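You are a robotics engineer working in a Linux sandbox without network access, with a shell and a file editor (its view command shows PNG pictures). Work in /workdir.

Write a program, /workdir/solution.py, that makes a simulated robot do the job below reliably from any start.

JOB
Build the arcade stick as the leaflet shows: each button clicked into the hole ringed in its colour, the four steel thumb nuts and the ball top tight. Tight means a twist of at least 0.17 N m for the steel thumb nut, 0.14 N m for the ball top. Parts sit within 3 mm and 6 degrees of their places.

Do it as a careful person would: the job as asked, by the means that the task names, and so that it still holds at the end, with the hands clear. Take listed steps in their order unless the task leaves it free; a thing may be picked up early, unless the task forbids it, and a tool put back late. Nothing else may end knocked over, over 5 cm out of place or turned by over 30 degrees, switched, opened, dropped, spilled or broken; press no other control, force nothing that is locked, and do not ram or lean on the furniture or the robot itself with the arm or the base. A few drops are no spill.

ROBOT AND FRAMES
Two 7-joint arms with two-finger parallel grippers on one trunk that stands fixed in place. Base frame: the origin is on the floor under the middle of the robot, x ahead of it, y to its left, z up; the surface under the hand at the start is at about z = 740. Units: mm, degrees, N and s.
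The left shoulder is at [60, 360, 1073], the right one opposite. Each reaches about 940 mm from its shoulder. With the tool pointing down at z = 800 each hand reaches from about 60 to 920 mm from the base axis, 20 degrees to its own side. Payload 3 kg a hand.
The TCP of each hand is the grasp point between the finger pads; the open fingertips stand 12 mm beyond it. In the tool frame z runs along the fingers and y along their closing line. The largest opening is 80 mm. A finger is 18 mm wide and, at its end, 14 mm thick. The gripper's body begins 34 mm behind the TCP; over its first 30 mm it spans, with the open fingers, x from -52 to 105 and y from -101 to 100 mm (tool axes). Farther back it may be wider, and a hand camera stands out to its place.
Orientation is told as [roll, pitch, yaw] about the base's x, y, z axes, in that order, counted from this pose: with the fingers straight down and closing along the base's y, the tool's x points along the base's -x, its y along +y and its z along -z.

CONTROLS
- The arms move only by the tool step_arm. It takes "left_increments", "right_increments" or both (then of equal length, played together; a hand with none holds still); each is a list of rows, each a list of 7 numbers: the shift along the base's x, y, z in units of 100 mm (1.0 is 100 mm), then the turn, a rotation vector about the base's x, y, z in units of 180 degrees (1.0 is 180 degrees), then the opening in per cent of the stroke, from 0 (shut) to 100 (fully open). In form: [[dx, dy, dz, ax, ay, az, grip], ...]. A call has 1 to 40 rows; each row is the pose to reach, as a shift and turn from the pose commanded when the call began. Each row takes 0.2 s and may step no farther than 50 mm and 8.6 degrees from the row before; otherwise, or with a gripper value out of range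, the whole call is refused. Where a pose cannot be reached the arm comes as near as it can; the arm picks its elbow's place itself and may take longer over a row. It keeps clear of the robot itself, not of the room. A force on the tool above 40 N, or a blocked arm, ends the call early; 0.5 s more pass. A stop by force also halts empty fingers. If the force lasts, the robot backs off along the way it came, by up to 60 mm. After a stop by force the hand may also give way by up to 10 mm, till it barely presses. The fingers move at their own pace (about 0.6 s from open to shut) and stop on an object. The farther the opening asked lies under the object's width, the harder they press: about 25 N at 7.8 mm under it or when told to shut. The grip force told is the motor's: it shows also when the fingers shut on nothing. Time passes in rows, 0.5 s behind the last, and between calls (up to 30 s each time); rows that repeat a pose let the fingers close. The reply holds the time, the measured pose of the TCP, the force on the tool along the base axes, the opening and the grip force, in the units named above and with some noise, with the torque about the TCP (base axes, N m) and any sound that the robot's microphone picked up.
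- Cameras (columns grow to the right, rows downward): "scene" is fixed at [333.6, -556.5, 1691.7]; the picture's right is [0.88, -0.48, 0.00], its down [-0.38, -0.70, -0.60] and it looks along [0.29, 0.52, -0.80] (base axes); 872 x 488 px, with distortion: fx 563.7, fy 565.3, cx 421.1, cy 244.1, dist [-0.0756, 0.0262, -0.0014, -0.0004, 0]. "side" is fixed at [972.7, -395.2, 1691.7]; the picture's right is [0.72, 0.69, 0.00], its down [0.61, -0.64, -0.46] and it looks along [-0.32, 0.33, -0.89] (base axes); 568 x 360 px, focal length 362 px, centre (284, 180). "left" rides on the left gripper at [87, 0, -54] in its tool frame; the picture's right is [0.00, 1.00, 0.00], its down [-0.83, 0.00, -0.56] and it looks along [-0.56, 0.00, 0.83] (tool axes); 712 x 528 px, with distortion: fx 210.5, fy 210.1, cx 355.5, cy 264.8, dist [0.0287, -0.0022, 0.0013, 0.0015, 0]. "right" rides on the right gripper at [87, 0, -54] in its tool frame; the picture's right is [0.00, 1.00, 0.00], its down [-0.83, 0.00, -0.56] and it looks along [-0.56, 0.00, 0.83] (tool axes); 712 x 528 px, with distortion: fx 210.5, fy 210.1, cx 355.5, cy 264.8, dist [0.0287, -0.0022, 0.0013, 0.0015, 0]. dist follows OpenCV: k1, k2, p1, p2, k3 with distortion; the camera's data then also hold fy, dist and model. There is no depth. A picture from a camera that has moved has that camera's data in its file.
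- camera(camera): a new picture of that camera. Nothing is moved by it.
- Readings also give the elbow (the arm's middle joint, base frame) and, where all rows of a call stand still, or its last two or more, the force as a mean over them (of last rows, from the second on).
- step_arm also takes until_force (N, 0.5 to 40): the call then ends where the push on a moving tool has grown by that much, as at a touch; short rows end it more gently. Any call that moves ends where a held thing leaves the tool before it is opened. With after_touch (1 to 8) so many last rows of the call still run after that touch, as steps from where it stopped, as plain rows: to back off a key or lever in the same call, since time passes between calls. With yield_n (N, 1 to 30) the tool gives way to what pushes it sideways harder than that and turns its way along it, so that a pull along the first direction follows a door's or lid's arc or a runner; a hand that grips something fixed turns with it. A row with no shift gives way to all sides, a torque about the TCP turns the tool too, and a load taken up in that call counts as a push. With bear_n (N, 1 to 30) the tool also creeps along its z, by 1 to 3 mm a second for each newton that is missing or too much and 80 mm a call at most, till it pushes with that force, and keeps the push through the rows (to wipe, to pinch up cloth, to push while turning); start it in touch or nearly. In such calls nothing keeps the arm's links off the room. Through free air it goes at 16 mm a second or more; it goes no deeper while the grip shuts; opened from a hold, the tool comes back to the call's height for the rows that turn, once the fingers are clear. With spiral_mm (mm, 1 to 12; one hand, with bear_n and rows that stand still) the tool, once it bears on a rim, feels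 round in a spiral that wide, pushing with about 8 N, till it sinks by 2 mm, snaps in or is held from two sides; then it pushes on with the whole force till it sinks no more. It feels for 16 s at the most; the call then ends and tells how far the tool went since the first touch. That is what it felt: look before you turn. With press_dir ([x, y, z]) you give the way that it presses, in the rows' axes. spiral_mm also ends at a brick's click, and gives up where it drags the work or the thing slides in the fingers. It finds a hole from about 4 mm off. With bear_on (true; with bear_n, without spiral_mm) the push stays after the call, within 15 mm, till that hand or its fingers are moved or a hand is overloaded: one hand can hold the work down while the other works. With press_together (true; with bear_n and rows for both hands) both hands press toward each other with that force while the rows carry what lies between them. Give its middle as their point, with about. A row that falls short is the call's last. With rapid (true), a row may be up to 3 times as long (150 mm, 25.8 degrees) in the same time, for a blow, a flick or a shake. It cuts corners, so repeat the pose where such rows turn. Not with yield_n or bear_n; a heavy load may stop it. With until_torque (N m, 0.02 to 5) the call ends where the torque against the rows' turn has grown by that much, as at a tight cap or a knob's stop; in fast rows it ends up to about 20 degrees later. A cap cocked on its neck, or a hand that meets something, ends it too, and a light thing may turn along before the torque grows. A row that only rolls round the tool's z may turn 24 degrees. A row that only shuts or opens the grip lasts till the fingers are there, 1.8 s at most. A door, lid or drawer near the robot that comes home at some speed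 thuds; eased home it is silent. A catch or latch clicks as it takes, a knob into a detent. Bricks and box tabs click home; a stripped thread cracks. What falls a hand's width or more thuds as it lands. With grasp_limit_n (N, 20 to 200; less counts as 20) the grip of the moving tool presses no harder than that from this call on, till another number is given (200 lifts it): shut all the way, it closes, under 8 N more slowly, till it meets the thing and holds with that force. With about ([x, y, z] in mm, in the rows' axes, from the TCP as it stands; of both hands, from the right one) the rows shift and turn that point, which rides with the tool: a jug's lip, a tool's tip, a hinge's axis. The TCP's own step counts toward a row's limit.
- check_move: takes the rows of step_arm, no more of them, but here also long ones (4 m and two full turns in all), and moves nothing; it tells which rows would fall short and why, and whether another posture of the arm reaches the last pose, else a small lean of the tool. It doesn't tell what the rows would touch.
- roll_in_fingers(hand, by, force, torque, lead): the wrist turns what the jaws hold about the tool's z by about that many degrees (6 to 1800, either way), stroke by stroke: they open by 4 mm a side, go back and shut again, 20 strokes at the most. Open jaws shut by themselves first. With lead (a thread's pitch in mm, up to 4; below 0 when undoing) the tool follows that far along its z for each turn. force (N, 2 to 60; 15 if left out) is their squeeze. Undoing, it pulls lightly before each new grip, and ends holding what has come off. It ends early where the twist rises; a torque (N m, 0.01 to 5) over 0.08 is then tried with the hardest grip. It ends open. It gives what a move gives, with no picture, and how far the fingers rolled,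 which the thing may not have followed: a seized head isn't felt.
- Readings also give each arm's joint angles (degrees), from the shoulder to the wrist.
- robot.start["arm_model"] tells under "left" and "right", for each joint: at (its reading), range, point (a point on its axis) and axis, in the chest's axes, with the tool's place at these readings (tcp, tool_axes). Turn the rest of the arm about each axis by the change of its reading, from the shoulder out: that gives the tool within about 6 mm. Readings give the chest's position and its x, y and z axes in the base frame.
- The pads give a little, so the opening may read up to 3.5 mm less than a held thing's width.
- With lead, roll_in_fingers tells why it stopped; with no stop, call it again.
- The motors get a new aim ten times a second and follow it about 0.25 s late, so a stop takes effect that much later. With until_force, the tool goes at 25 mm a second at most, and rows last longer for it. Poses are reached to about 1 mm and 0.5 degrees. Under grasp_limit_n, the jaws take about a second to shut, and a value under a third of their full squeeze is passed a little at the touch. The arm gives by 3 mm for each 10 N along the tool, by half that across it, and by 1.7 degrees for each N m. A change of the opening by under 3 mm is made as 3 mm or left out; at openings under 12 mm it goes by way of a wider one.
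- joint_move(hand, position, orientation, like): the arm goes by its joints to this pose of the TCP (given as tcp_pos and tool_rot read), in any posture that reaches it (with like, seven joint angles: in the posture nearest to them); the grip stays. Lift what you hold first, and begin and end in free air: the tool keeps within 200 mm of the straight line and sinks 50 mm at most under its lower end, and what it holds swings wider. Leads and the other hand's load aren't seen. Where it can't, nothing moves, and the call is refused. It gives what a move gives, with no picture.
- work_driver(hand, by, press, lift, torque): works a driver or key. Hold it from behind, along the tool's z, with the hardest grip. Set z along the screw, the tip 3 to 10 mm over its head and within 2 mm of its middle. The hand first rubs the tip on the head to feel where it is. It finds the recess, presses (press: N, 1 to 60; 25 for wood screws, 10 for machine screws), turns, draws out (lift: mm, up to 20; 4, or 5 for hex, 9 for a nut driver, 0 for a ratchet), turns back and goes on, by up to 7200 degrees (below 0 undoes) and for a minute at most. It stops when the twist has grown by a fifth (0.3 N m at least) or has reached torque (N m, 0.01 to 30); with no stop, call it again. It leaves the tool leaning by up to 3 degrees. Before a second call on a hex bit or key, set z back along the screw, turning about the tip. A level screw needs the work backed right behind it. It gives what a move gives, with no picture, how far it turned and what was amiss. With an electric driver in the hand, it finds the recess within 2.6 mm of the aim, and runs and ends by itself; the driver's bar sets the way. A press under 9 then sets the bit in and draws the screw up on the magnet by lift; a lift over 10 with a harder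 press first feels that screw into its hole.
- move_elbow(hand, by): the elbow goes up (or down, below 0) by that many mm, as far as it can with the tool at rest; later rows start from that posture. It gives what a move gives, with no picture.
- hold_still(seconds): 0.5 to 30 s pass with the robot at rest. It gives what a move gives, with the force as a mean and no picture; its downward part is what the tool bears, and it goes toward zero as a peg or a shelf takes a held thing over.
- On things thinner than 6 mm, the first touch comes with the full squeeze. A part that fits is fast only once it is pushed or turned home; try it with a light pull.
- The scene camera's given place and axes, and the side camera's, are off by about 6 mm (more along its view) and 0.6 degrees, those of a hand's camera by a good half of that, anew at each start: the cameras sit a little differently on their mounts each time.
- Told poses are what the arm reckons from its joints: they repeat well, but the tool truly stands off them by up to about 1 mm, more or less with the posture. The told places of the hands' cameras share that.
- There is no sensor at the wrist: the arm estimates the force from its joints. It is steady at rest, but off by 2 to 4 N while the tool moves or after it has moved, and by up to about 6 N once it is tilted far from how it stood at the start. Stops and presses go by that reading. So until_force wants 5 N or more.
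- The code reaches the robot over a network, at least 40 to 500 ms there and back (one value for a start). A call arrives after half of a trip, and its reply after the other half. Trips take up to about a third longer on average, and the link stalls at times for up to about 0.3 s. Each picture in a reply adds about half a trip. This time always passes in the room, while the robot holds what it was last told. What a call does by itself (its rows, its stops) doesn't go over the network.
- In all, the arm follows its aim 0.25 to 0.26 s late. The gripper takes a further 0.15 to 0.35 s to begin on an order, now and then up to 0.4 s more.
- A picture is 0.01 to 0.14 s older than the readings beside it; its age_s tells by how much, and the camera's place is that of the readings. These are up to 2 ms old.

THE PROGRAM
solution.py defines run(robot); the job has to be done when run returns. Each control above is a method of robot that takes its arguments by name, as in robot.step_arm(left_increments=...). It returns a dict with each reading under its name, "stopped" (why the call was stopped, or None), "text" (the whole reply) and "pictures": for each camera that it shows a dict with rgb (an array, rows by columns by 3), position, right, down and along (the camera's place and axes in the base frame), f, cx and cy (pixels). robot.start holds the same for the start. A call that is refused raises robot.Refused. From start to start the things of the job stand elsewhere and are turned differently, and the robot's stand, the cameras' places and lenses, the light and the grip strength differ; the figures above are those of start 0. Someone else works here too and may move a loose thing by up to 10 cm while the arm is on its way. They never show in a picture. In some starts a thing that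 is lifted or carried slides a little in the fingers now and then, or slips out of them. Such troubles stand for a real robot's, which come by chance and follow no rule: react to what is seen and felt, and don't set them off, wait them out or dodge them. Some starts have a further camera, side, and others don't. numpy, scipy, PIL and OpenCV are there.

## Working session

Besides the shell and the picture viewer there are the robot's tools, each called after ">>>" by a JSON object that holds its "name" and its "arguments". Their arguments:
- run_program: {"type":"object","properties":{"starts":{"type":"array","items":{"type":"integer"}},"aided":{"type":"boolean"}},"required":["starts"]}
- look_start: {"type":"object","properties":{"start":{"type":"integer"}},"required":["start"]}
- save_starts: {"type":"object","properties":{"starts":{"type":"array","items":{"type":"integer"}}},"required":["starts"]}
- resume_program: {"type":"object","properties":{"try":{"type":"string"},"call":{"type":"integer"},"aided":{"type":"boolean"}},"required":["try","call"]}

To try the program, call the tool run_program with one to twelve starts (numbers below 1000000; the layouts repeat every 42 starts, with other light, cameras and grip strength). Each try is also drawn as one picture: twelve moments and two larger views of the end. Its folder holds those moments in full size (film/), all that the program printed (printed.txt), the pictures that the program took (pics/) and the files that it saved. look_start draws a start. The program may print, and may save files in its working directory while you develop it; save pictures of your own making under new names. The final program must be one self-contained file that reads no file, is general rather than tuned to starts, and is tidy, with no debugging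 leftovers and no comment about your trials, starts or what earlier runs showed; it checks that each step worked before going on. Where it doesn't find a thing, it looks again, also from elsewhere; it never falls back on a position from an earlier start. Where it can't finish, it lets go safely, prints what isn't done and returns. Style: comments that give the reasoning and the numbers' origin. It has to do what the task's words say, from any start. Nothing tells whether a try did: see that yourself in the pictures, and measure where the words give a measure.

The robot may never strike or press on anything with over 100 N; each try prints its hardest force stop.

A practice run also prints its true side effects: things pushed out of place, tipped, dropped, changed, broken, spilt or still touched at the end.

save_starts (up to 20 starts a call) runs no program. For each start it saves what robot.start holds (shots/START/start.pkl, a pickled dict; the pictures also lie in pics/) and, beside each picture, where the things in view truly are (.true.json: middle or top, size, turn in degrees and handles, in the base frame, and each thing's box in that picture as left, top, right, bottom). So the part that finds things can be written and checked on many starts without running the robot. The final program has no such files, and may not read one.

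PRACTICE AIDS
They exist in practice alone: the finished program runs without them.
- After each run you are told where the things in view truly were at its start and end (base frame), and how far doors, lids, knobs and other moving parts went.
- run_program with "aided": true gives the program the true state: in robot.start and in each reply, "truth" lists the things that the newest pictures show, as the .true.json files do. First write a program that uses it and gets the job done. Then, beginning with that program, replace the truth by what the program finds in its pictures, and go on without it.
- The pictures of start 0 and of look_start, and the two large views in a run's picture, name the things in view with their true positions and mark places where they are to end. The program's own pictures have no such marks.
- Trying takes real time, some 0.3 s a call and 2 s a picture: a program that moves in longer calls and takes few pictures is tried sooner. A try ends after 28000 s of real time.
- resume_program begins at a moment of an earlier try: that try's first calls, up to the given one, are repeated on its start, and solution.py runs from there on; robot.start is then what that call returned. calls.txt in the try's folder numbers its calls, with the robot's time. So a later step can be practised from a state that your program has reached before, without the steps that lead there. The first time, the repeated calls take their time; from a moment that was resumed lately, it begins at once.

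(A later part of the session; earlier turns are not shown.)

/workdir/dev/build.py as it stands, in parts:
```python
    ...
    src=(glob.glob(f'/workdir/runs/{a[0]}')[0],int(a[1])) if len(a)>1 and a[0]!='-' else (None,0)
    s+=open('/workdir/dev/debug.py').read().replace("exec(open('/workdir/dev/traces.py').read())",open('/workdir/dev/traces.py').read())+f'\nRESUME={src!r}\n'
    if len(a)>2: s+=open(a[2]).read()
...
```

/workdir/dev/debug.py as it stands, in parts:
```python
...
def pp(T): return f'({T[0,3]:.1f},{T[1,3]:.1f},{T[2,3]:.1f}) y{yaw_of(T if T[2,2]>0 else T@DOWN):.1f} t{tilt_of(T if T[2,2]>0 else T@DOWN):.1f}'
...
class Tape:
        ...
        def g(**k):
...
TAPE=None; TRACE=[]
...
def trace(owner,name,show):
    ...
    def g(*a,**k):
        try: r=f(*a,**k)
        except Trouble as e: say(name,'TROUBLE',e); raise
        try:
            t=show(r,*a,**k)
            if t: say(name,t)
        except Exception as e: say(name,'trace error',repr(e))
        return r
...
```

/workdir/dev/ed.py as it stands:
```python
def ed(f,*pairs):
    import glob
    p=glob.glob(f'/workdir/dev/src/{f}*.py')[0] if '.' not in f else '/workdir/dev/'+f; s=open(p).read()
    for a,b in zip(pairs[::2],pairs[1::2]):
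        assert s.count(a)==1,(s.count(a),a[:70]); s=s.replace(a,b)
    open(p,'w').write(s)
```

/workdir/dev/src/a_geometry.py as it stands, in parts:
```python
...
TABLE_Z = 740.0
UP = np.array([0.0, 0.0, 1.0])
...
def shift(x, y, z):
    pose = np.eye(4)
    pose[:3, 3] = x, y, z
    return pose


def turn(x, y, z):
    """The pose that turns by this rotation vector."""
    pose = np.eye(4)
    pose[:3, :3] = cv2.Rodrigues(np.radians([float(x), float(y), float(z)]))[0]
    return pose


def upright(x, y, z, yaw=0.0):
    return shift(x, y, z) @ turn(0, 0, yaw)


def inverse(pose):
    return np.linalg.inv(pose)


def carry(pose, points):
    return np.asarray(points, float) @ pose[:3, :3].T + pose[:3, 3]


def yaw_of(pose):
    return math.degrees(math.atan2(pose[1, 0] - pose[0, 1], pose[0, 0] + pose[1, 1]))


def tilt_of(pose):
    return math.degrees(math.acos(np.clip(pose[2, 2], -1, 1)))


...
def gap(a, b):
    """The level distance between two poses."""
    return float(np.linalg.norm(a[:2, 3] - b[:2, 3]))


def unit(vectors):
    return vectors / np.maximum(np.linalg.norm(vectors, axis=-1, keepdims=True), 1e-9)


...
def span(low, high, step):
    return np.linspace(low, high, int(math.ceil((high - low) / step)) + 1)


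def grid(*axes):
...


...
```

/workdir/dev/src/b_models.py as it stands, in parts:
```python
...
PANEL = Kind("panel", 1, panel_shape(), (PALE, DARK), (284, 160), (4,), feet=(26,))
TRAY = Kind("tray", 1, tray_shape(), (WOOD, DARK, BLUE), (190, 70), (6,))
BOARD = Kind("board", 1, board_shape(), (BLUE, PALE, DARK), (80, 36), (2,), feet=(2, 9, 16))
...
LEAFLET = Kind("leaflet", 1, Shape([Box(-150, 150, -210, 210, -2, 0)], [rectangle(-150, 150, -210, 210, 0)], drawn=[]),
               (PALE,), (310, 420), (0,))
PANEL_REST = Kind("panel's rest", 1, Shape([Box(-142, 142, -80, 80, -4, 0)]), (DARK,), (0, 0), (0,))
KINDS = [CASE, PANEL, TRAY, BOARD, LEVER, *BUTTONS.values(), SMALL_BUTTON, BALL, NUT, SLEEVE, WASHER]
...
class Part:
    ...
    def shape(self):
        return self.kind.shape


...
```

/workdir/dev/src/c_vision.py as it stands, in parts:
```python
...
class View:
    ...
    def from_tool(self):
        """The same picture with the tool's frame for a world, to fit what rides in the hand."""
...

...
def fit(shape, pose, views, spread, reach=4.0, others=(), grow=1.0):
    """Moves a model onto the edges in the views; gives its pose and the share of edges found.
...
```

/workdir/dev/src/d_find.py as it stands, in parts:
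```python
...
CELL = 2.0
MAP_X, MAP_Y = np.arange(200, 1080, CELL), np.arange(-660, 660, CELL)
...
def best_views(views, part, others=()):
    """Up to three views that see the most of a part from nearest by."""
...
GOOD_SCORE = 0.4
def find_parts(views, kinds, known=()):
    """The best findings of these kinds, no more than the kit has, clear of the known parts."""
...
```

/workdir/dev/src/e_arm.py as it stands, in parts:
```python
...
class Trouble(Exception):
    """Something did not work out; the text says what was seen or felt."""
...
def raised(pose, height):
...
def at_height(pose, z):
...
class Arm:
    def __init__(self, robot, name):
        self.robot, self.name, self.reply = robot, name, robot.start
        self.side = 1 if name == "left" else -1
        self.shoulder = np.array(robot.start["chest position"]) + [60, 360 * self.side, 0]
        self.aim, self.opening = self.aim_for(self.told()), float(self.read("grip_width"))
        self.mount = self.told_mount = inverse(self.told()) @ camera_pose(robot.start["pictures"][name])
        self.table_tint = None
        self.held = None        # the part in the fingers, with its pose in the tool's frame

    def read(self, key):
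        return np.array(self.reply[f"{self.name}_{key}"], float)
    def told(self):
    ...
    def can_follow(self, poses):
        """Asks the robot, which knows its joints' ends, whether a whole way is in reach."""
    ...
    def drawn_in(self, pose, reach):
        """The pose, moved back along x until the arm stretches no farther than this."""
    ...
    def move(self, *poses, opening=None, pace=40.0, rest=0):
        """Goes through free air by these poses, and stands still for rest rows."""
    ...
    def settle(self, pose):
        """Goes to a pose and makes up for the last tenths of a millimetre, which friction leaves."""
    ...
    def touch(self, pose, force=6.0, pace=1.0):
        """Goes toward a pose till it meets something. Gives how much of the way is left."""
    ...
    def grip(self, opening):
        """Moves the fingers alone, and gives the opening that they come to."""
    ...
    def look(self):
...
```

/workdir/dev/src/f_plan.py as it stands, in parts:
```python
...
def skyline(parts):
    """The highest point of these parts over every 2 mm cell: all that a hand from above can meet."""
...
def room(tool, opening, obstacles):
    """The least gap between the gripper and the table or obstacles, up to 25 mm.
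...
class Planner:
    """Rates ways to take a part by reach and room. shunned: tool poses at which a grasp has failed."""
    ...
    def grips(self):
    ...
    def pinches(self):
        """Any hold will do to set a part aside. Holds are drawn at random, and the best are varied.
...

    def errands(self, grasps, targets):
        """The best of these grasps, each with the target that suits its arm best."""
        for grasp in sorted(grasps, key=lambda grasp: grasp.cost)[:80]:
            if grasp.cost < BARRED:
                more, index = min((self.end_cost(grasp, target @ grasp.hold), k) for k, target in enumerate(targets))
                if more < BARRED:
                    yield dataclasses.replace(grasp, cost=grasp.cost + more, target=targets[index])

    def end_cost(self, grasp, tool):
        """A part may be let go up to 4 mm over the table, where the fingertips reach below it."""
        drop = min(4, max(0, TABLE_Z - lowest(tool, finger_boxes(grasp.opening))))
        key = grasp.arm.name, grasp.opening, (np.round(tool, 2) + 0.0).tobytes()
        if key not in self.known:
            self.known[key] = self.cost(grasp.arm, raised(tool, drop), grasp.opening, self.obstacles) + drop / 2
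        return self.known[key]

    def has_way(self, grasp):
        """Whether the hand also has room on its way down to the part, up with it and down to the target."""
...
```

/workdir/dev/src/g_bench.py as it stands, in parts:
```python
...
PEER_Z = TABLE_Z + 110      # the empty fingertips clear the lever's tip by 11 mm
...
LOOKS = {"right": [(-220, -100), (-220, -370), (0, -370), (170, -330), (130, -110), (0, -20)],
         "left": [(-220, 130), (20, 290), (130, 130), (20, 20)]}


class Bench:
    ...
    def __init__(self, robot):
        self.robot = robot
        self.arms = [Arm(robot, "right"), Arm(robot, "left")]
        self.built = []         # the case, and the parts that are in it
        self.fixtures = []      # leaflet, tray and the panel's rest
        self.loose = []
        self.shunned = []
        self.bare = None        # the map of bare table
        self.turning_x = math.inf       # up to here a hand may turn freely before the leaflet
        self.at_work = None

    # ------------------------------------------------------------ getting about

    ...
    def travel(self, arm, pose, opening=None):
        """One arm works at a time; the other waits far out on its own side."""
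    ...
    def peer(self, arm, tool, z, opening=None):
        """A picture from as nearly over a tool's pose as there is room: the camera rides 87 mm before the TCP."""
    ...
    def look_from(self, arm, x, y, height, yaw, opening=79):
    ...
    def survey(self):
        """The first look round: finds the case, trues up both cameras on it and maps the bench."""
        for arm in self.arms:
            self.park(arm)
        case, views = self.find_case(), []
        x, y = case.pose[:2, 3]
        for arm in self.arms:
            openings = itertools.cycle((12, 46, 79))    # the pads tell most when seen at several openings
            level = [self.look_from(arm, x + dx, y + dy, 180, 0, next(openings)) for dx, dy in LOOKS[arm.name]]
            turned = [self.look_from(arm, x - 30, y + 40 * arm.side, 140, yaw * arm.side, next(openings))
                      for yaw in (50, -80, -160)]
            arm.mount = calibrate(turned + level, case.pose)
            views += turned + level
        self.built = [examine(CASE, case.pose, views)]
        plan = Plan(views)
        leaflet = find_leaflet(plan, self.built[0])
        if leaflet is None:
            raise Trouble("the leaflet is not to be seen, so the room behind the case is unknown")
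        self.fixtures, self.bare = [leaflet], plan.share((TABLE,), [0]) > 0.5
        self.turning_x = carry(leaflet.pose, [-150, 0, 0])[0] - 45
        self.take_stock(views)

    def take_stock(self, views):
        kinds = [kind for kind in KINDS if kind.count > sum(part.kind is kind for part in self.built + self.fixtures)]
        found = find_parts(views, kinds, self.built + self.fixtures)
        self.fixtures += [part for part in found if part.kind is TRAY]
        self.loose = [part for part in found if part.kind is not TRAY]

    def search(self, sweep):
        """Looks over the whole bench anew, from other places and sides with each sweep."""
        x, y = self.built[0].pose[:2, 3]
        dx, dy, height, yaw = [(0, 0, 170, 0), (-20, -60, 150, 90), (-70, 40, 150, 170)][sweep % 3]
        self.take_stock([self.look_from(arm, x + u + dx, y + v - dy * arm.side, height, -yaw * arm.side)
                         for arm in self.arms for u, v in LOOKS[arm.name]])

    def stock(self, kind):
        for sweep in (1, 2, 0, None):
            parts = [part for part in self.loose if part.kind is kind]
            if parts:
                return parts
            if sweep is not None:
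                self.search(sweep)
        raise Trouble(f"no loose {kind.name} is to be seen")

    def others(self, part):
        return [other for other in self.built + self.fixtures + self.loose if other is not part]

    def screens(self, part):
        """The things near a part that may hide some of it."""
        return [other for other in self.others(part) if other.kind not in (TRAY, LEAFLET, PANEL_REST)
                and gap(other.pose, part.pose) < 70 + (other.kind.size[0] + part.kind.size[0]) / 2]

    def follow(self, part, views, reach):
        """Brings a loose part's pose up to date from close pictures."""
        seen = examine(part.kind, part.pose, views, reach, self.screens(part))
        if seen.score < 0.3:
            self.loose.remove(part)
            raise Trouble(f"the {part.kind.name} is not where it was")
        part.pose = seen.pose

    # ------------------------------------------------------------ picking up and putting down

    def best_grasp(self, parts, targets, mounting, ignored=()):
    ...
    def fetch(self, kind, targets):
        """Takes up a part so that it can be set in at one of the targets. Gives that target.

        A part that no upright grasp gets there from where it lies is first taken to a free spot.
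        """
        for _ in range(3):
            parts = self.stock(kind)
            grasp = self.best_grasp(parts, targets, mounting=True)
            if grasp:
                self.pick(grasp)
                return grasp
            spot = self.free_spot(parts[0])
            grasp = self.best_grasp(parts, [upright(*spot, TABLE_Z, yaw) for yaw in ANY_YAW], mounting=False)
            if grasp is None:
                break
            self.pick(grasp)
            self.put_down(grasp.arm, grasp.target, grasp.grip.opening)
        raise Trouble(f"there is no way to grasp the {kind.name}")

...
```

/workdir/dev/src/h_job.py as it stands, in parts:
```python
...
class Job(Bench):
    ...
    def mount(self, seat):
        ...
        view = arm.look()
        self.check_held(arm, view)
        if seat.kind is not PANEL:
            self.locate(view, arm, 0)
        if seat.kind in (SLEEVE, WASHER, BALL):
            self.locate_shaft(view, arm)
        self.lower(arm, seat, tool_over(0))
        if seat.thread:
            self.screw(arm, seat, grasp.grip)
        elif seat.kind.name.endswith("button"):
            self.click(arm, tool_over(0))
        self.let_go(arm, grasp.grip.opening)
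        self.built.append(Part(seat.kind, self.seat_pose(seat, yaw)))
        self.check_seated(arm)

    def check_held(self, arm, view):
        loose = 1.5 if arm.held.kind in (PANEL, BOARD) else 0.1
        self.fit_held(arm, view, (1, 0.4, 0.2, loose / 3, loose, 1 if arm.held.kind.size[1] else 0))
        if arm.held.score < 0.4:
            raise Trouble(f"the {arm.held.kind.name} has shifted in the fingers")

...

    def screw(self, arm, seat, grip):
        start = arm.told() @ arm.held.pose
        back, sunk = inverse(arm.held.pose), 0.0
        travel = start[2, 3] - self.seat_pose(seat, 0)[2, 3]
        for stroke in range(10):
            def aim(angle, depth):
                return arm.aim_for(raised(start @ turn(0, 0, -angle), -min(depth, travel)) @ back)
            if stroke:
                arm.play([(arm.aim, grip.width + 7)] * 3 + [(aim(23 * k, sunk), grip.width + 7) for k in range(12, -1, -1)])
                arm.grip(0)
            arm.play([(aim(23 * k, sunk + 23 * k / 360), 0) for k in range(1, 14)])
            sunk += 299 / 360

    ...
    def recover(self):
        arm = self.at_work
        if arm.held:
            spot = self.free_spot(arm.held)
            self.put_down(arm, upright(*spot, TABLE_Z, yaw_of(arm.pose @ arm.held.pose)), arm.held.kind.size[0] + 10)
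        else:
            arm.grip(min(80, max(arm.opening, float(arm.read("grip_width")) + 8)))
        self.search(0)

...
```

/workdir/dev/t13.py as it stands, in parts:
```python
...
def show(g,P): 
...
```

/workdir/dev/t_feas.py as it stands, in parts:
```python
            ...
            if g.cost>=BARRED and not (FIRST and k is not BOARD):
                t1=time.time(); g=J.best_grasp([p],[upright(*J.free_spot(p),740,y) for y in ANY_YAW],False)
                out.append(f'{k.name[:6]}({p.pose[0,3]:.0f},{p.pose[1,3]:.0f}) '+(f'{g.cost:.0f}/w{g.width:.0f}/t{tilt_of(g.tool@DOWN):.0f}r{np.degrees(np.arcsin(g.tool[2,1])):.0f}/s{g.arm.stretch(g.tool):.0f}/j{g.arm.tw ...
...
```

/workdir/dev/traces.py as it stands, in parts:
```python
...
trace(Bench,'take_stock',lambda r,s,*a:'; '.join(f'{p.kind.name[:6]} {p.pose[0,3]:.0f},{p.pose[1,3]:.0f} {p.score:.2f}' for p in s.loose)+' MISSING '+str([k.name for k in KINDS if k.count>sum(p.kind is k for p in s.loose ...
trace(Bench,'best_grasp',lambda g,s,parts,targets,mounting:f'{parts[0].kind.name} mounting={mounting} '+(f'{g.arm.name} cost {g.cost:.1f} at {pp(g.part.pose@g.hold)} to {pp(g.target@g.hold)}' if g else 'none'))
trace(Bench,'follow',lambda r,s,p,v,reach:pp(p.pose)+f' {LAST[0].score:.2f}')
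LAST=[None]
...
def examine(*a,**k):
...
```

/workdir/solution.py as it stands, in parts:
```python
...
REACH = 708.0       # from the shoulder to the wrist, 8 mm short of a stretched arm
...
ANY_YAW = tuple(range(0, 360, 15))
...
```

```bash
cd /workdir/dev; python3 - <<'E'
from ed import ed
ed('f','''                more, index = min((self.end_cost(grasp, target @ grasp.hold), k) for k, target in enumerate(targets))
''','''                more, index = min((self.end_cost(grasp, target @ grasp.hold) + tilt_of(target) / 10, k)
                                  for k, target in enumerate(targets))
''','''    def errands(self, grasps, targets):''','''    def rests(self, spot):
        """Poses for the part on the table. It may keep a little of the tilt it has: it then falls flat."""
        level = self.part.pose @ turn(0, 0, -yaw_of(self.part.pose))
        axis, most = unit(np.cross(UP, level[:3, 2])), min(tilt_of(level), 25 if self.part.kind is BOARD else 10)
        for tilt in span(0, most if most > 5 else 0, 12):
            for yaw in range(0, 360, 30):
                pose = upright(*spot, 0, yaw) @ turn(*tilt * axis) @ turn(0, 0, yaw_of(self.part.pose))
                yield raised(pose, TABLE_Z - carry(pose, self.part.shape.cloud)[:, 2].min())

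    def errands(self, grasps, targets):''')
ed('f','''        level = self.part.pose @ turn(0, 0, -yaw_of(self.part.pose))
        axis, most = unit(np.cross(UP, level[:3, 2])), min(tilt_of(level), 25 if self.part.kind is BOARD else 10)
''','''        lying = self.part.pose
        axis, most = unit(np.cross(UP, lying[:3, 2])), min(tilt_of(lying), 25 if self.part.kind is BOARD else 10)
''','yaw_of(self.part.pose))\n                yield','yaw_of(lying))\n                yield')
s=open('src/g_bench.py').read()
a=s.index('    def take_stock')
s=s[:a]+'''    def take_stock(self, views):
        """Forgets the loose parts that these views show to be gone, and adds those that they show."""
        self.loose = [part for part in self.loose if not best_views(views, part, self.screens(part))
                      or examine(part.kind, part.pose, views, 2, self.screens(part)).score > GOOD_SCORE]
        for part in find_parts(views, self.missing(), self.others(None)):
            (self.fixtures if part.kind is TRAY else self.loose).append(part)

    def missing(self):
        return [kind for kind in KINDS if kind.count > sum(part.kind is kind for part in self.others(None))]

    def search(self):
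        """Looks over the whole bench anew, from other places and sides each time."""
        (x, y), (dx, dy, height, yaw) = self.built[0].pose[:2, 3], next(self.sweeps)
        self.take_stock([self.look_from(arm, x + u + dx, y + v - dy * arm.side, height, -yaw * arm.side)
                         for arm in self.arms for u, v in LOOKS[arm.name]])

    def stock(self, kind):
        for sweeps_left in range(len(SWEEPS), -1, -1):
            parts = [part for part in self.loose if part.kind is kind]
            if parts:
                return parts
            if sweeps_left:
                self.search()
        raise Trouble(f"no loose {kind.name} is to be seen")

    def others(self, part):
        return [other for other in self.built + self.fixtures + self.loose if other is not part]

    def screens(self, part):
        """The things near a part that may hide some of it."""
        return [other for other in self.others(part) if other.kind not in (TRAY, LEAFLET, PANEL_REST)
                and gap(other.pose, part.pose) < 70 + (other.kind.size[0] + part.kind.size[0]) / 2]

    def follow(self, part, views, reach):
        """Brings a loose part's pose up to date from close pictures. Gives whether it is about where it was."""
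        seen = examine(part.kind, part.pose, views, reach, self.screens(part))
        if seen.score < 0.3:
            self.loose.remove(part)
            self.loose += find_parts(views, [part.kind], self.others(None))
            return False
        moved, part.pose = carry(inverse(part.pose) @ seen.pose, part.shape.cloud) - part.shape.cloud, seen.pose
        return np.linalg.norm(moved, axis=1).max() < 6

    # ------------------------------------------------------------ picking up and putting down

    def best_grasp(self, parts, targets=None, ignored=()):
        """The cheapest grasp that gets one of these parts to one of the targets, or with none to a free spot."""
        errands = []
        for part in parts:
            planner = Planner(self.arms, part, [other for other in self.others(part) if other not in ignored], self.shunned)
            found = (planner.errands(planner.grips(), targets) if targets
                     else planner.errands(planner.pinches(), list(planner.rests(self.free_spot(part)))))
            errands += [(grasp, planner) for grasp in found]
        for grasp, planner in sorted(errands, key=lambda pair: pair[0].cost + 0.3 * (pair[0].arm is not self.at_work)):
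            arm, end = grasp.arm, raised(grasp.target @ grasp.hold, 4)
            if planner.has_way(grasp) and arm.can_follow(self.way(arm, arm.pose, grasp.tool) + self.way(arm, grasp.tool, end)):
                return grasp
        return None

    def free_spot(self, part):
        """The roomiest piece of bare table before the case, where both arms reach."""
        obstacles, (x, y) = skyline(self.others(part))[::3, :2], self.built[0].pose[:2, 3]
        spots = grid(x + span(-230, -150, 20), span(-200, 200, 20))
        margin = cv2.distanceTransform(self.bare.astype(np.uint8), cv2.DIST_L2, 3) * CELL
        cells = np.round((spots - [MAP_X[0], MAP_Y[0]]) / CELL).astype(int)
        free = np.minimum(margin[tuple(cells.T)] + 30, [np.linalg.norm(obstacles - spot, axis=1).min() for spot in spots])
        return spots[np.argmax(np.minimum(free, 120) - 0.1 * np.abs(spots[:, 1]))]

    def cover(self, part):
        """A loose part that overhangs this one, and would be flung off if it were lifted."""
        points = carry(part.pose, part.shape.cloud)
        for other in self.loose:
            if other is not part and gap(other.pose, part.pose) < 70 and other.kind is not PANEL:
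                way = skyline([other])[:, None] - skyline([part])
                if np.any((np.linalg.norm(way[..., :2], axis=2) < 2) & (way[..., 2] > 1)):
                    return other
        return None

    def next_grasp(self, kind, targets):
        """A grasp that mounts a part; else one that sets it aside, or first what is in its way."""
        parts = self.stock(kind)
        free = [part for part in parts if not self.cover(part)]
        grasp = self.best_grasp(free, targets) if free else self.best_grasp([self.cover(parts[0])])
        for part in parts:
            grasp = grasp or self.best_grasp([part])
        if grasp is None:
            wish = self.best_grasp(parts[:1], ignored=self.loose)
            if wish:
                grasp = self.best_grasp([min((other for other in self.loose if other is not wish.part),
                                             key=lambda other: room(wish.tool, wish.opening, skyline([other])))])
        if grasp is None:
            raise Trouble(f"there is no way to grasp the {kind.name}")
        return grasp

    def fetch(self, kind, targets):
        """Takes up a part so that it can be set in at one of the targets. Gives the grasp."""
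        for _ in range(8):
            grasp = self.next_grasp(kind, targets)
            if self.pick(grasp):
                if grasp.mounts:
                    return grasp
                self.put_down(grasp.arm, grasp.target @ grasp.hold, grasp.opening)
        raise Trouble(f"the {kind.name} can't be got into a good grip")

    def pick(self, grasp):
        """Gives False, with the hand empty, where the part isn't as the grasp was planned for."""
        arm, part, planned = grasp.arm, grasp.part, grasp.tool
        views = [self.peer(arm, planned, PEER_Z, grasp.opening)]
        if not self.follow(part, views, 8):
            return False
        # The second picture, from just over the part, crosses the first and so fixes its height too.
        standoff = shift(0, 0, -grasp.standoff)
        over = shift(*grasp.tool[:3, 3] - planned[:3, 3]) @ planned @ standoff
        arm.move(arm.drawn_in(at_height(over, max(PEER_Z, over[2, 3])), REACH), over, pace=20, rest=2)
        views.append(arm.look())
        if not self.follow(part, views, 2):
            return False
        # A pinch keeps the slant that was checked for room; a grip has to match the part's.
        tool = grasp.tool if grasp.mounts else shift(*grasp.tool[:3, 3] - planned[:3, 3]) @ planned
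        self.shunned.append(tool)
        arm.settle(tool @ standoff)
        if arm.touch(tool, pace=2) > 1.5:
            raise Trouble(f"the fingers met something on their way down to the {part.kind.name}")
        width = arm.grip(0)
        if abs(width - grasp.width) > (2 if grasp.mounts else 3.5):
            raise Trouble(f"the fingers read {width:.1f} mm on the {part.kind.name}")
        self.shunned.pop()
        self.loose.remove(part)
        view = arm.look()
        arm.held, arm.held_width = Part(part.kind, inverse(view.tool) @ part.pose), width
        if grasp.mounts:
            arm.held.pose[1, 3] = inverse(grasp.hold)[1, 3]     # the fingers have drawn it to their middle
            self.fit_held(arm, view, (1, 0.4, 0.1, 0.1, 0.1, 2 if part.kind.size[1] else 0))
        return True

    def fit_held(self, arm, view, spread, reach=3):
        held = arm.held
        held.pose, held.score = fit(held.shape, held.pose, [view.from_tool()], spread, reach)

    def feel_held(self, arm):
        if arm.read("grip_width") < arm.held_width / 2:
            kind, arm.held = arm.held.kind, None
            raise Trouble(f"the {kind.name} has slipped out of the fingers")

    def let_go(self, arm, opening):
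        arm.move(raised(arm.pose, 0.5), opening=opening, rest=3)
        part, arm.held = Part(arm.held.kind, arm.told() @ arm.held.pose), None
        return part

    def put_down(self, arm, tool, opening):
        self.travel(arm, raised(tool, 45))
        self.feel_held(arm)
        arm.move(raised(tool, 16), pace=8)
        arm.touch(raised(tool, -8))
        part = self.let_go(arm, opening)
        part.pose = upright(*part.pose[:2, 3], TABLE_Z, yaw_of(part.pose))
        self.loose.append(part)
'''
s=s.replace('''        self.at_work = None
''','''        self.at_work = None
        self.sweeps = itertools.cycle(SWEEPS)
''',1).replace('''(20, 20)]}
''','''(20, 20)]}
SWEEPS = [(-20, -60, 150, 90), (-70, 40, 150, 170), (0, 0, 170, 0)]     # later looks: shift, height and yaw
''',1).replace('''            turned = [self.look_from(arm, x - 30, y + 40 * arm.side, 140, yaw * arm.side, next(openings))
                      for yaw in (50, -80, -160)]
''','''            turned = [self.look_from(arm, x + dx, y + dy * arm.side, 140, yaw * arm.side, next(openings))
                      for dx, dy, yaw in ((-30, 40, 50), (-30, 40, -80), (70, 90, -165))]   # the last is over the tray
''').replace('''        self.take_stock(views)

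    def take''','''        self.take_stock(views)
        if self.missing():
            self.search()

    def take''').replace('''        points = carry(part.pose, part.shape.cloud)
        for other in self.loose:''','''        for other in self.loose:''')
open('src/g_bench.py','w').write(s)
ed('e','''        self.held = None        # the part in the fingers, with its pose in the tool's frame
''','''        self.held = None        # the part in the fingers, with its pose in the tool's frame
        self.held_width = 0.0
''')
ed('h','''self.screw(arm, seat, grasp.grip)''','self.screw(arm, seat)','grasp.grip.opening','grasp.opening','def screw(self, arm, seat, grip):','def screw(self, arm, seat):',
'''[(arm.aim, grip.width + 7)] * 3 + [(aim(23 * k, sunk), grip.width + 7) for''','''[(arm.aim, arm.held_width + 7)] * 3 + [(aim(23 * k, sunk), arm.held_width + 7) for''',
'''        loose = 1.5 if''','''        self.feel_held(arm)
        loose = 1.5 if''','''            self.put_down(arm, upright(*spot, TABLE_Z, yaw_of(arm.pose @ arm.held.pose)), arm.held.kind.size[0] + 10)''',
'''            rest = upright(*spot, TABLE_Z, yaw_of(arm.pose @ arm.held.pose))
            self.put_down(arm, rest @ inverse(arm.held.pose), arm.held_width + 10)''','self.search(0)','self.search()')
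ed('t_feas.py',"g=J.best_grasp([p],[upright(*J.free_spot(p),740,y) for y in ANY_YAW],False)","g=J.best_grasp([p])")
ed('traces.py',"""lambda g,s,parts,targets,mounting:f'{parts[0].kind.name} mounting={mounting} '+(f'{g.arm.name} cost {g.cost:.1f} at""","""lambda g,s,parts,targets=None,ignored=():f'{parts[0].kind.name} mounting={bool(targets)} '+(f'{g.arm.name} cost {g.cost:.1f} w{g.width:.1f} at""",
"lambda r,s,p,v,reach:pp(p.pose)+f' {LAST[0].score:.2f}'","lambda r,s,p,v,reach:pp(p.pose)+f' {LAST[0].score:.2f} {r}'")
open('traces.py','a').write('''trace(Arm,'can_follow',lambda r,a,p:'' if r else 'NO '+TAPE.log[-1][2]['text'][:120])
''')
E
export FIRST=1; (timeout 570 python3 t_feas.py 0 1 3 4 16 18 24 > /tmp/f1.txt &  SIGN=-1 timeout 570 python3 t_feas.py 1 18 24 31 32 40 > /tmp/f2.txt; wait); cat /tmp/f1.txt /tmp/f2.txt
```

```text
0 [645.  50.] board(817,67) 8/w62/t11r-6/s685/j-129/room14[7s] 8s
1 [595. 100.] board(741,96) 6/w35/t3r3/s641/j61/room6[11s] 13s
3 [595.  50.] board(757,28) 7/w36/t4r-2/s657/j66/room8[12s] 14s
4 [595. 100.] board(748,-76) 7/w35/t5r-1/s657/j-44/room5[11s] 12s
16 [595. -50.] board(745,-34) 5/w35/t1r0/s660/j120/room11[13s] 14s
18 [645. 100.] board(801,-45) 10/w35/t12r-7/s698/j74/room7[9s] 11s
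24 [595.  50.] board(733,64) 8/w35/t5r-4/s648/j-110/room7[12s] 14s
1 [595. 100.] board(741,92) 5/w44/t10r-2/s640/j136/room7[10s] 12s
18 [645. 100.] board(801,-43) NONE[7s] 8s
24 [595.  50.] board(733,58) 5/w37/t8r-8/s656/j65/room12[11s] 12s
31 [595.   0.] board(752,-56) 5/w36/t6r6/s657/j-60/room10[12s] 13s
32 [595.   0.] board(743,32) 6/w37/t14r0/s655/j-77/room8[12s] 13s
40 [595. -50.] board(745,-80) 6/w37/t6r-1/s662/j-66/room7[12s] 13s
```

```bash
cd /workdir/dev; wc -l src/*; cat src/a_geometry.py src/b_models.py
```

```text
  215 src/a_geometry.py
  132 src/b_models.py
  181 src/c_vision.py
  240 src/d_find.py
  141 src/e_arm.py
  199 src/f_plan.py
  257 src/g_bench.py
  189 src/h_job.py
 1554 total
"""Builds the arcade stick in the leaflet's order, with the two hand cameras as its eyes.

Every part is a small solid model that is fitted to the edges in the pictures. A grasp is
chosen by reach and by clearance from all known things; the held part and its place are then
measured in one picture, and the part is set in by touch. Units: mm, degrees, N, N m.
"""
import copy
import dataclasses
import functools
import itertools
import math

import cv2
import numpy as np
from scipy.optimize import linear_sum_assignment
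from scipy.spatial.transform import Rotation

TABLE_Z = 740.0
UP = np.array([0.0, 0.0, 1.0])


# ---------------------------------------------------------------- poses (4 x 4 matrices)

def shift(x, y, z):
    pose = np.eye(4)
    pose[:3, 3] = x, y, z
    return pose


def turn(x, y, z):
    """The pose that turns by this rotation vector."""
    pose = np.eye(4)
    pose[:3, :3] = cv2.Rodrigues(np.radians([float(x), float(y), float(z)]))[0]
    return pose


def upright(x, y, z, yaw=0.0):
    return shift(x, y, z) @ turn(0, 0, yaw)


def inverse(pose):
    return np.linalg.inv(pose)


def carry(pose, points):
    return np.asarray(points, float) @ pose[:3, :3].T + pose[:3, 3]


def yaw_of(pose):
    return math.degrees(math.atan2(pose[1, 0] - pose[0, 1], pose[0, 0] + pose[1, 1]))


def tilt_of(pose):
    return math.degrees(math.acos(np.clip(pose[2, 2], -1, 1)))


def rotvec_of(pose):
    return Rotation.from_matrix(pose[:3, :3]).as_rotvec(degrees=True)


def wrap(angle, period=360.0):
    return (angle + period / 2) % period - period / 2


def gap(a, b):
    """The level distance between two poses."""
    return float(np.linalg.norm(a[:2, 3] - b[:2, 3]))


def unit(vectors):
    return vectors / np.maximum(np.linalg.norm(vectors, axis=-1, keepdims=True), 1e-9)


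# ---------------------------------------------------------------- solid models
# A curve is a pair of arrays: points on it, and its directions there.

def circle(x, y, z, radius):
    angles = np.linspace(0, 2 * np.pi, int(np.clip(2.6 * radius, 12, 36)), endpoint=False)
    cos, sin = np.cos(angles), np.sin(angles)
    return (np.stack([x + radius * cos, y + radius * sin, z + 0 * cos], 1),
            np.stack([-sin, cos, 0 * cos], 1))


def line(start, end):
    start, end = np.array(start, float), np.array(end, float)
    count = int(np.clip(1.2 * math.sqrt(np.linalg.norm(end - start)), 1, 20))
    share = np.linspace(0.05, 0.95, 2 * count + 1)[1::2, None]
    return start + share * (end - start), np.tile(unit(end - start), (count, 1))


def join(curves):
    return tuple(np.concatenate(arrays) for arrays in zip(*curves))


def rectangle(x0, x1, y0, y1, z):
    corners = [(x0, y0, z), (x1, y0, z), (x1, y1, z), (x0, y1, z)]
    return join(line(corners[k - 1], corners[k]) for k in range(4))


def span(low, high, step):
    return np.linspace(low, high, int(math.ceil((high - low) / step)) + 1)


def grid(*axes):
    return np.stack(np.meshgrid(*axes, indexing="ij"), -1).reshape(-1, len(axes))


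def slab(start, way, low, high):
    """The stretch of the rays start + t * way that lies between low and high."""
    way = np.where(np.abs(way) < 1e-9, 1e-9, way)
    first, second = (low - start) / way, (high - start) / way
    return np.minimum(first, second), np.maximum(first, second)


class Box:
    def __init__(self, x0, x1, y0, y1, z0, z1):
        self.low = np.array([min(x0, x1), min(y0, y1), min(z0, z1)], float)
        self.high = np.array([max(x0, x1), max(y0, y1), max(z0, z1)], float)
        self.corners = grid(*zip(self.low, self.high))

    def edges(self, eye):
        return join(line(a, b) for a, b in itertools.combinations(self.corners, 2)
                    if np.count_nonzero(a != b) == 1)

    def hides(self, points, eye, grow):
        enter, leave = slab(points, eye - points, self.low - grow, self.high + grow)
        return np.maximum(enter.max(1), 0) < np.minimum(leave.min(1), 1)

    def filling(self, step):
        return grid(*(span(low, high, step) for low, high in zip(self.low, self.high)))

    def distance(self, points):
        beyond = np.maximum(self.low - points, points - self.high)
        return np.linalg.norm(np.maximum(beyond, 0), axis=1) + np.minimum(beyond.max(1), 0)


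class Cylinder:
    """An upright cylinder; its radius may be smaller by taper at the bottom."""

    def __init__(self, radius, z0, z1, x=0.0, y=0.0, taper=0.0):
        self.radius, self.foot, self.z0, self.z1 = radius, radius - taper, z0, z1
        self.axis = np.array([x, y], float)

    def edges(self, eye):
        curves = [circle(*self.axis, self.z0, self.foot), circle(*self.axis, self.z1, self.radius)]
        way = eye[:2] - self.axis
        if np.linalg.norm(way) > 1.2 * self.radius:
            aside = math.acos(self.radius / np.linalg.norm(way))
            for angle in math.atan2(way[1], way[0]) + np.array([-aside, aside]):
                out = np.array([math.cos(angle), math.sin(angle)])
                curves.append(line((*self.axis + self.foot * out, self.z0), (*self.axis + self.radius * out, self.z1)))
        return join(curves)

    def hides(self, points, eye, grow):
        way, off = eye - points, points[:, :2] - self.axis
        enter, leave = slab(points[:, 2], way[:, 2], self.z0 - grow, self.z1 + grow)
        enter, leave = np.maximum(enter, 0), np.minimum(leave, 1)
        nearest = -(off * way[:, :2]).sum(1) / np.maximum((way[:, :2] ** 2).sum(1), 1e-9)
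        miss = np.linalg.norm(off + np.clip(nearest, enter, leave)[:, None] * way[:, :2], axis=1)
        return (enter < leave) & (miss < self.foot + grow)

    def filling(self, step):
        rings = [circle(*self.axis, z, radius)[0] for z in span(self.z0, self.z1, step)
                 for radius in span(0, self.radius, step)[1:]]
        return np.concatenate(rings)


class Sphere:
    def __init__(self, radius, z):
        self.radius, self.middle = radius, np.array([0.0, 0.0, z])

    def edges(self, eye):
        way = eye - self.middle
        along, share = unit(way), self.radius / np.linalg.norm(way)
        across = unit(np.cross(along, [1.0, 0.0, 0.0] if abs(along[0]) < 0.7 else [0.0, 1.0, 0.0]))
        axes = np.array([across, np.cross(along, across), along])
        points, ways = circle(0, 0, self.radius * share, self.radius * math.sqrt(1 - share ** 2))
        return self.middle + points @ axes, ways @ axes

    def hides(self, points, eye, grow):
        way, off = eye - points, points - self.middle
        nearest = np.clip(-(off * way).sum(1) / (way ** 2).sum(1), 0, 1)
        return np.linalg.norm(off + nearest[:, None] * way, axis=1) < self.radius + grow

    def filling(self, step):
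        heights = span(-self.radius, self.radius, step)
        return np.concatenate([circle(0, 0, self.middle[2] + z, math.sqrt(self.radius ** 2 - z ** 2))[0]
                               for z in heights])


class Shape:
    """Solids, which hide things and are kept clear of, and the curves that pictures show of them:
    the marks, and the edges of those solids that are drawn (all, unless told otherwise)."""

    def __init__(self, solids, marks=(), drawn=None):
        self.solids, self.marks = list(solids), list(marks)
        self.drawn = self.solids if drawn is None else drawn

    def hides(self, points, eye, grow):
        hidden = np.zeros(len(points), bool)
        for solid in self.solids:
            hidden |= solid.hides(points, eye, grow)
        return hidden

    def outline(self, eye):
        """The curves that an eye at this point of the shape's own frame sees."""
        curves = self.marks + [solid.edges(eye) for solid in self.drawn]
        points, ways = join(curves)
        seen = ~self.hides(points, eye, -0.15)
        return points[seen], ways[seen]

    def cloud(self):
        """Points all through the solids, close enough that no finger fits between them."""
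        return np.concatenate([solid.filling(4.0) for solid in self.solids])


# ---------------------------------------------------------------- the parts
# Sizes measured on the kit. Each frame has its origin under the part's middle, z up.

STUDS = [(x, y) for x in (-112, 112) for y in (-67, 67)]
LEVER_HOLE = (-76, -4)
BIG_HOLES = [(-18, 8), (-18, -30), (20, 20), (20, -18), (58, 20), (58, -18), (96, 14), (96, -24)]
SMALL_HOLES = [(-8, 58), (26, 58)]
RIM_Z = 46.0          # top of the case's walls, on which the panel lies
PANEL_TOP = 4.0
STUD_TOP = 58.5
SHAFT_TOP = 81.0      # tip of the lever's thread over its own foot


def case_shape():
    walls = [Box(-125, 125, side * 77, side * 80, 0, RIM_Z) for side in (-1, 1)]
    walls += [Box(side * 122, side * 125, -80, 80, 0, RIM_Z) for side in (-1, 1)]
    posts = [Box(x / 112 * 102, x / 112 * 122, y / 67 * 57, y / 67 * 77, 0, RIM_Z) for x, y in STUDS]
    studs = [Cylinder(3, RIM_Z, STUD_TOP, x, y) for x, y in STUDS]
    marks = [rectangle(-125, 125, -80, 80, RIM_Z), rectangle(4, 86, -24, 14, 6.4)]     # rim, grey plate
    marks += [circle(x, -5, 14.3, 5) for x in (12, 78)]           # the board's standoffs
    return Shape(walls + posts + studs + [Box(-122, 122, -77, 77, 0, 6)], marks, drawn=studs)


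def panel_shape():
    marks = [circle(x, y, PANEL_TOP, 18) for x, y in BIG_HOLES]     # the coloured rings
    marks += [circle(x, y, PANEL_TOP, 11.8) for x, y in SMALL_HOLES + [LEVER_HOLE]]
    marks += [circle(x, y, PANEL_TOP, 3.5) for x, y in STUDS]
    marks.append(rectangle(-142, 142, -80, 80, PANEL_TOP))
    return Shape([Box(-142, 142, -80, 80, 0, PANEL_TOP)], marks, drawn=[])


def button_shape(body, flange, plunger):
    """Body, flange and plunger, with their rounded rims where pictures show them; the top is at 30."""
    return Shape([Cylinder(body, 0.9, 22.6, taper=1.5), Cylinder(flange, 22.6, 24), Cylinder(plunger, 24, 29)])


def tray_shape():
    """The wooden tray, with pegs for the washer and the sleeve and two rails for the board."""
    props = [Cylinder(5, 6, 22, -66), Cylinder(3.3, 6, 21, -22), Box(22, 27, -12, 12, 6, 15), Box(64, 69, -12, 12, 6, 15)]
    return Shape([Box(-95, 95, -35, 35, 0, 6)] + props, [rectangle(-95, 95, -35, 35, 6)], drawn=props)


def board_shape():
    """The circuit board with its USB socket and its long connector."""
    solids = [Box(-40, 40, -18, 18, 0, 1.7), Box(10, 22, 1, 17, 1.7, 11.7), Box(-22, 22, -16, -9, 1.7, 10.7)]
    marks = [rectangle(-40, 40, -18, 18, 1.7), circle(-33, 0, 1.7, 1.9), circle(33, 0, 1.7, 2.9)]
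    return Shape(solids, marks, drawn=[])


def lever_shape():
    solids = [Box(-28, 28, -28, 28, 0, 25.5), Cylinder(10.5, 25.5, 33), Cylinder(4.5, 33, 73), Cylinder(3, 73, SHAFT_TOP)]
    return Shape(solids, [rectangle(-28, 28, -28, 28, 25.5)], drawn=solids[2:])


TABLE, RED, YELLOW, BLUE, DARK, PALE, WOOD, UNSEEN = range(8)       # kinds of colour in a picture


@dataclasses.dataclass(eq=False)
class Kind:
    name: str
    count: int
    shape: Shape
    colours: tuple      # what its pixels look like; the first is the commonest
    size: tuple         # length and width seen from above; no width for a round thing
    levels: tuple       # heights over its foot that its body fills
    feet: tuple = (0,)  # heights over the table at which it may be found


def button_kind(name, colour):
    return Kind(name + " button", 2, button_shape(14.6, 16.5, 12.2), (colour,), (31, 0), (10, 23))


CASE = Kind("case", 1, case_shape(), (DARK, PALE), (250, 160), (4, 44))
PANEL = Kind("panel", 1, panel_shape(), (PALE, DARK), (284, 160), (4,), feet=(26,))
TRAY = Kind("tray", 1, tray_shape(), (WOOD, DARK, BLUE), (190, 70), (6,))
BOARD = Kind("board", 1, board_shape(), (BLUE, PALE, DARK), (80, 36), (2,), feet=(2, 9, 16))
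LEVER = Kind("lever", 1, lever_shape(), (PALE, DARK), (56, 56), (10, 25))
NUT = Kind("thumb nut", 4, Shape([Cylinder(8, 0, 3.5), Cylinder(11, 3.5, 12.7)], [circle(0, 0, 12.7, 2.8)]),
           (PALE, DARK), (22, 0), (7, 12))
SLEEVE = Kind("sleeve", 1, Shape([Cylinder(6.6, 0, 34.8)], [circle(0, 0, 34.8, 4.7)]), (DARK,), (13.5, 0), (10, 30),
              feet=(0, 6))
WASHER = Kind("washer", 1, Shape([Cylinder(19, 0, 2)], [circle(0, 0, 2, 7.3)]), (DARK,), (38, 0), (2,), feet=(16, 6, 0))
BALL = Kind("ball top", 1, Shape([Sphere(16.85, 16)]), (RED,), (34, 0), (16,))
SMALL_BUTTON = Kind("black button", 2, button_shape(11.6, 13.5, 9.4), (DARK,), (25, 0), (10, 23))
BUTTONS = {colour: button_kind(name, colour)
           for name, colour in (("red", RED), ("yellow", YELLOW), ("blue", BLUE), ("white", PALE))}
LEAFLET = Kind("leaflet", 1, Shape([Box(-150, 150, -210, 210, -2, 0)], [rectangle(-150, 150, -210, 210, 0)], drawn=[]),
               (PALE,), (310, 420), (0,))
PANEL_REST = Kind("panel's rest", 1, Shape([Box(-142, 142, -80, 80, -4, 0)]), (DARK,), (0, 0), (0,))
KINDS = [CASE, PANEL, TRAY, BOARD, LEVER, *BUTTONS.values(), SMALL_BUTTON, BALL, NUT, SLEEVE, WASHER]


@dataclasses.dataclass(eq=False)
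class Part:
    kind: Kind
    pose: np.ndarray
    score: float = 1.0

    @property
    def shape(self):
        return self.kind.shape


# ---------------------------------------------------------------- the gripper, in the tool's frame

TIP = 12.0      # the fingertips stand this far beyond the TCP


@functools.lru_cache(maxsize=64)
def finger_boxes(opening):
    """Each finger is 14 thick at its pad and flares to 26 on its way up to the body."""
    half = opening / 2
    return [Box(-9, 9, side * (half + inner), side * (half + outer), z0, z1) for side in (-1, 1)
            for inner, outer, z0, z1 in ((0, 14.3, -5.2, TIP), (6, 19, -11, -5.2), (10, 23, -17, -11), (12, 26.3, -36, -17))]


def finger_shape(opening):
    """What hides things from the hand's camera, which sees a pad end 9.6 beyond the TCP."""
    boxes = copy.deepcopy(finger_boxes(opening))
    for box in boxes:
        box.high[2] = min(box.high[2], 9.6)
    return Shape(boxes + [Box(-60, 33, -102, 102, -120, -37)])


def pad_shape(view):
    """The dark pads' clearest edges: toward the finger, at the tip and at the far upper corner."""
    edges = [((8.4, 1.5, 9.6), (8.4, 8, 9.6)), ((8.4, 9.4, -4), (8.4, 9.4, 8.5)),
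             ((-7.5, 8, -5.8), (7.5, 8, -5.8)), ((-8.4, 1.5, -5.8), (-8.4, 7.5, -5.8))]
    ends = np.array(edges) + [0, view.opening / 2, 0]
    return Shape([], [line(*pair * [1, side, 1]) for pair in ends for side in (-1, 1)])
```

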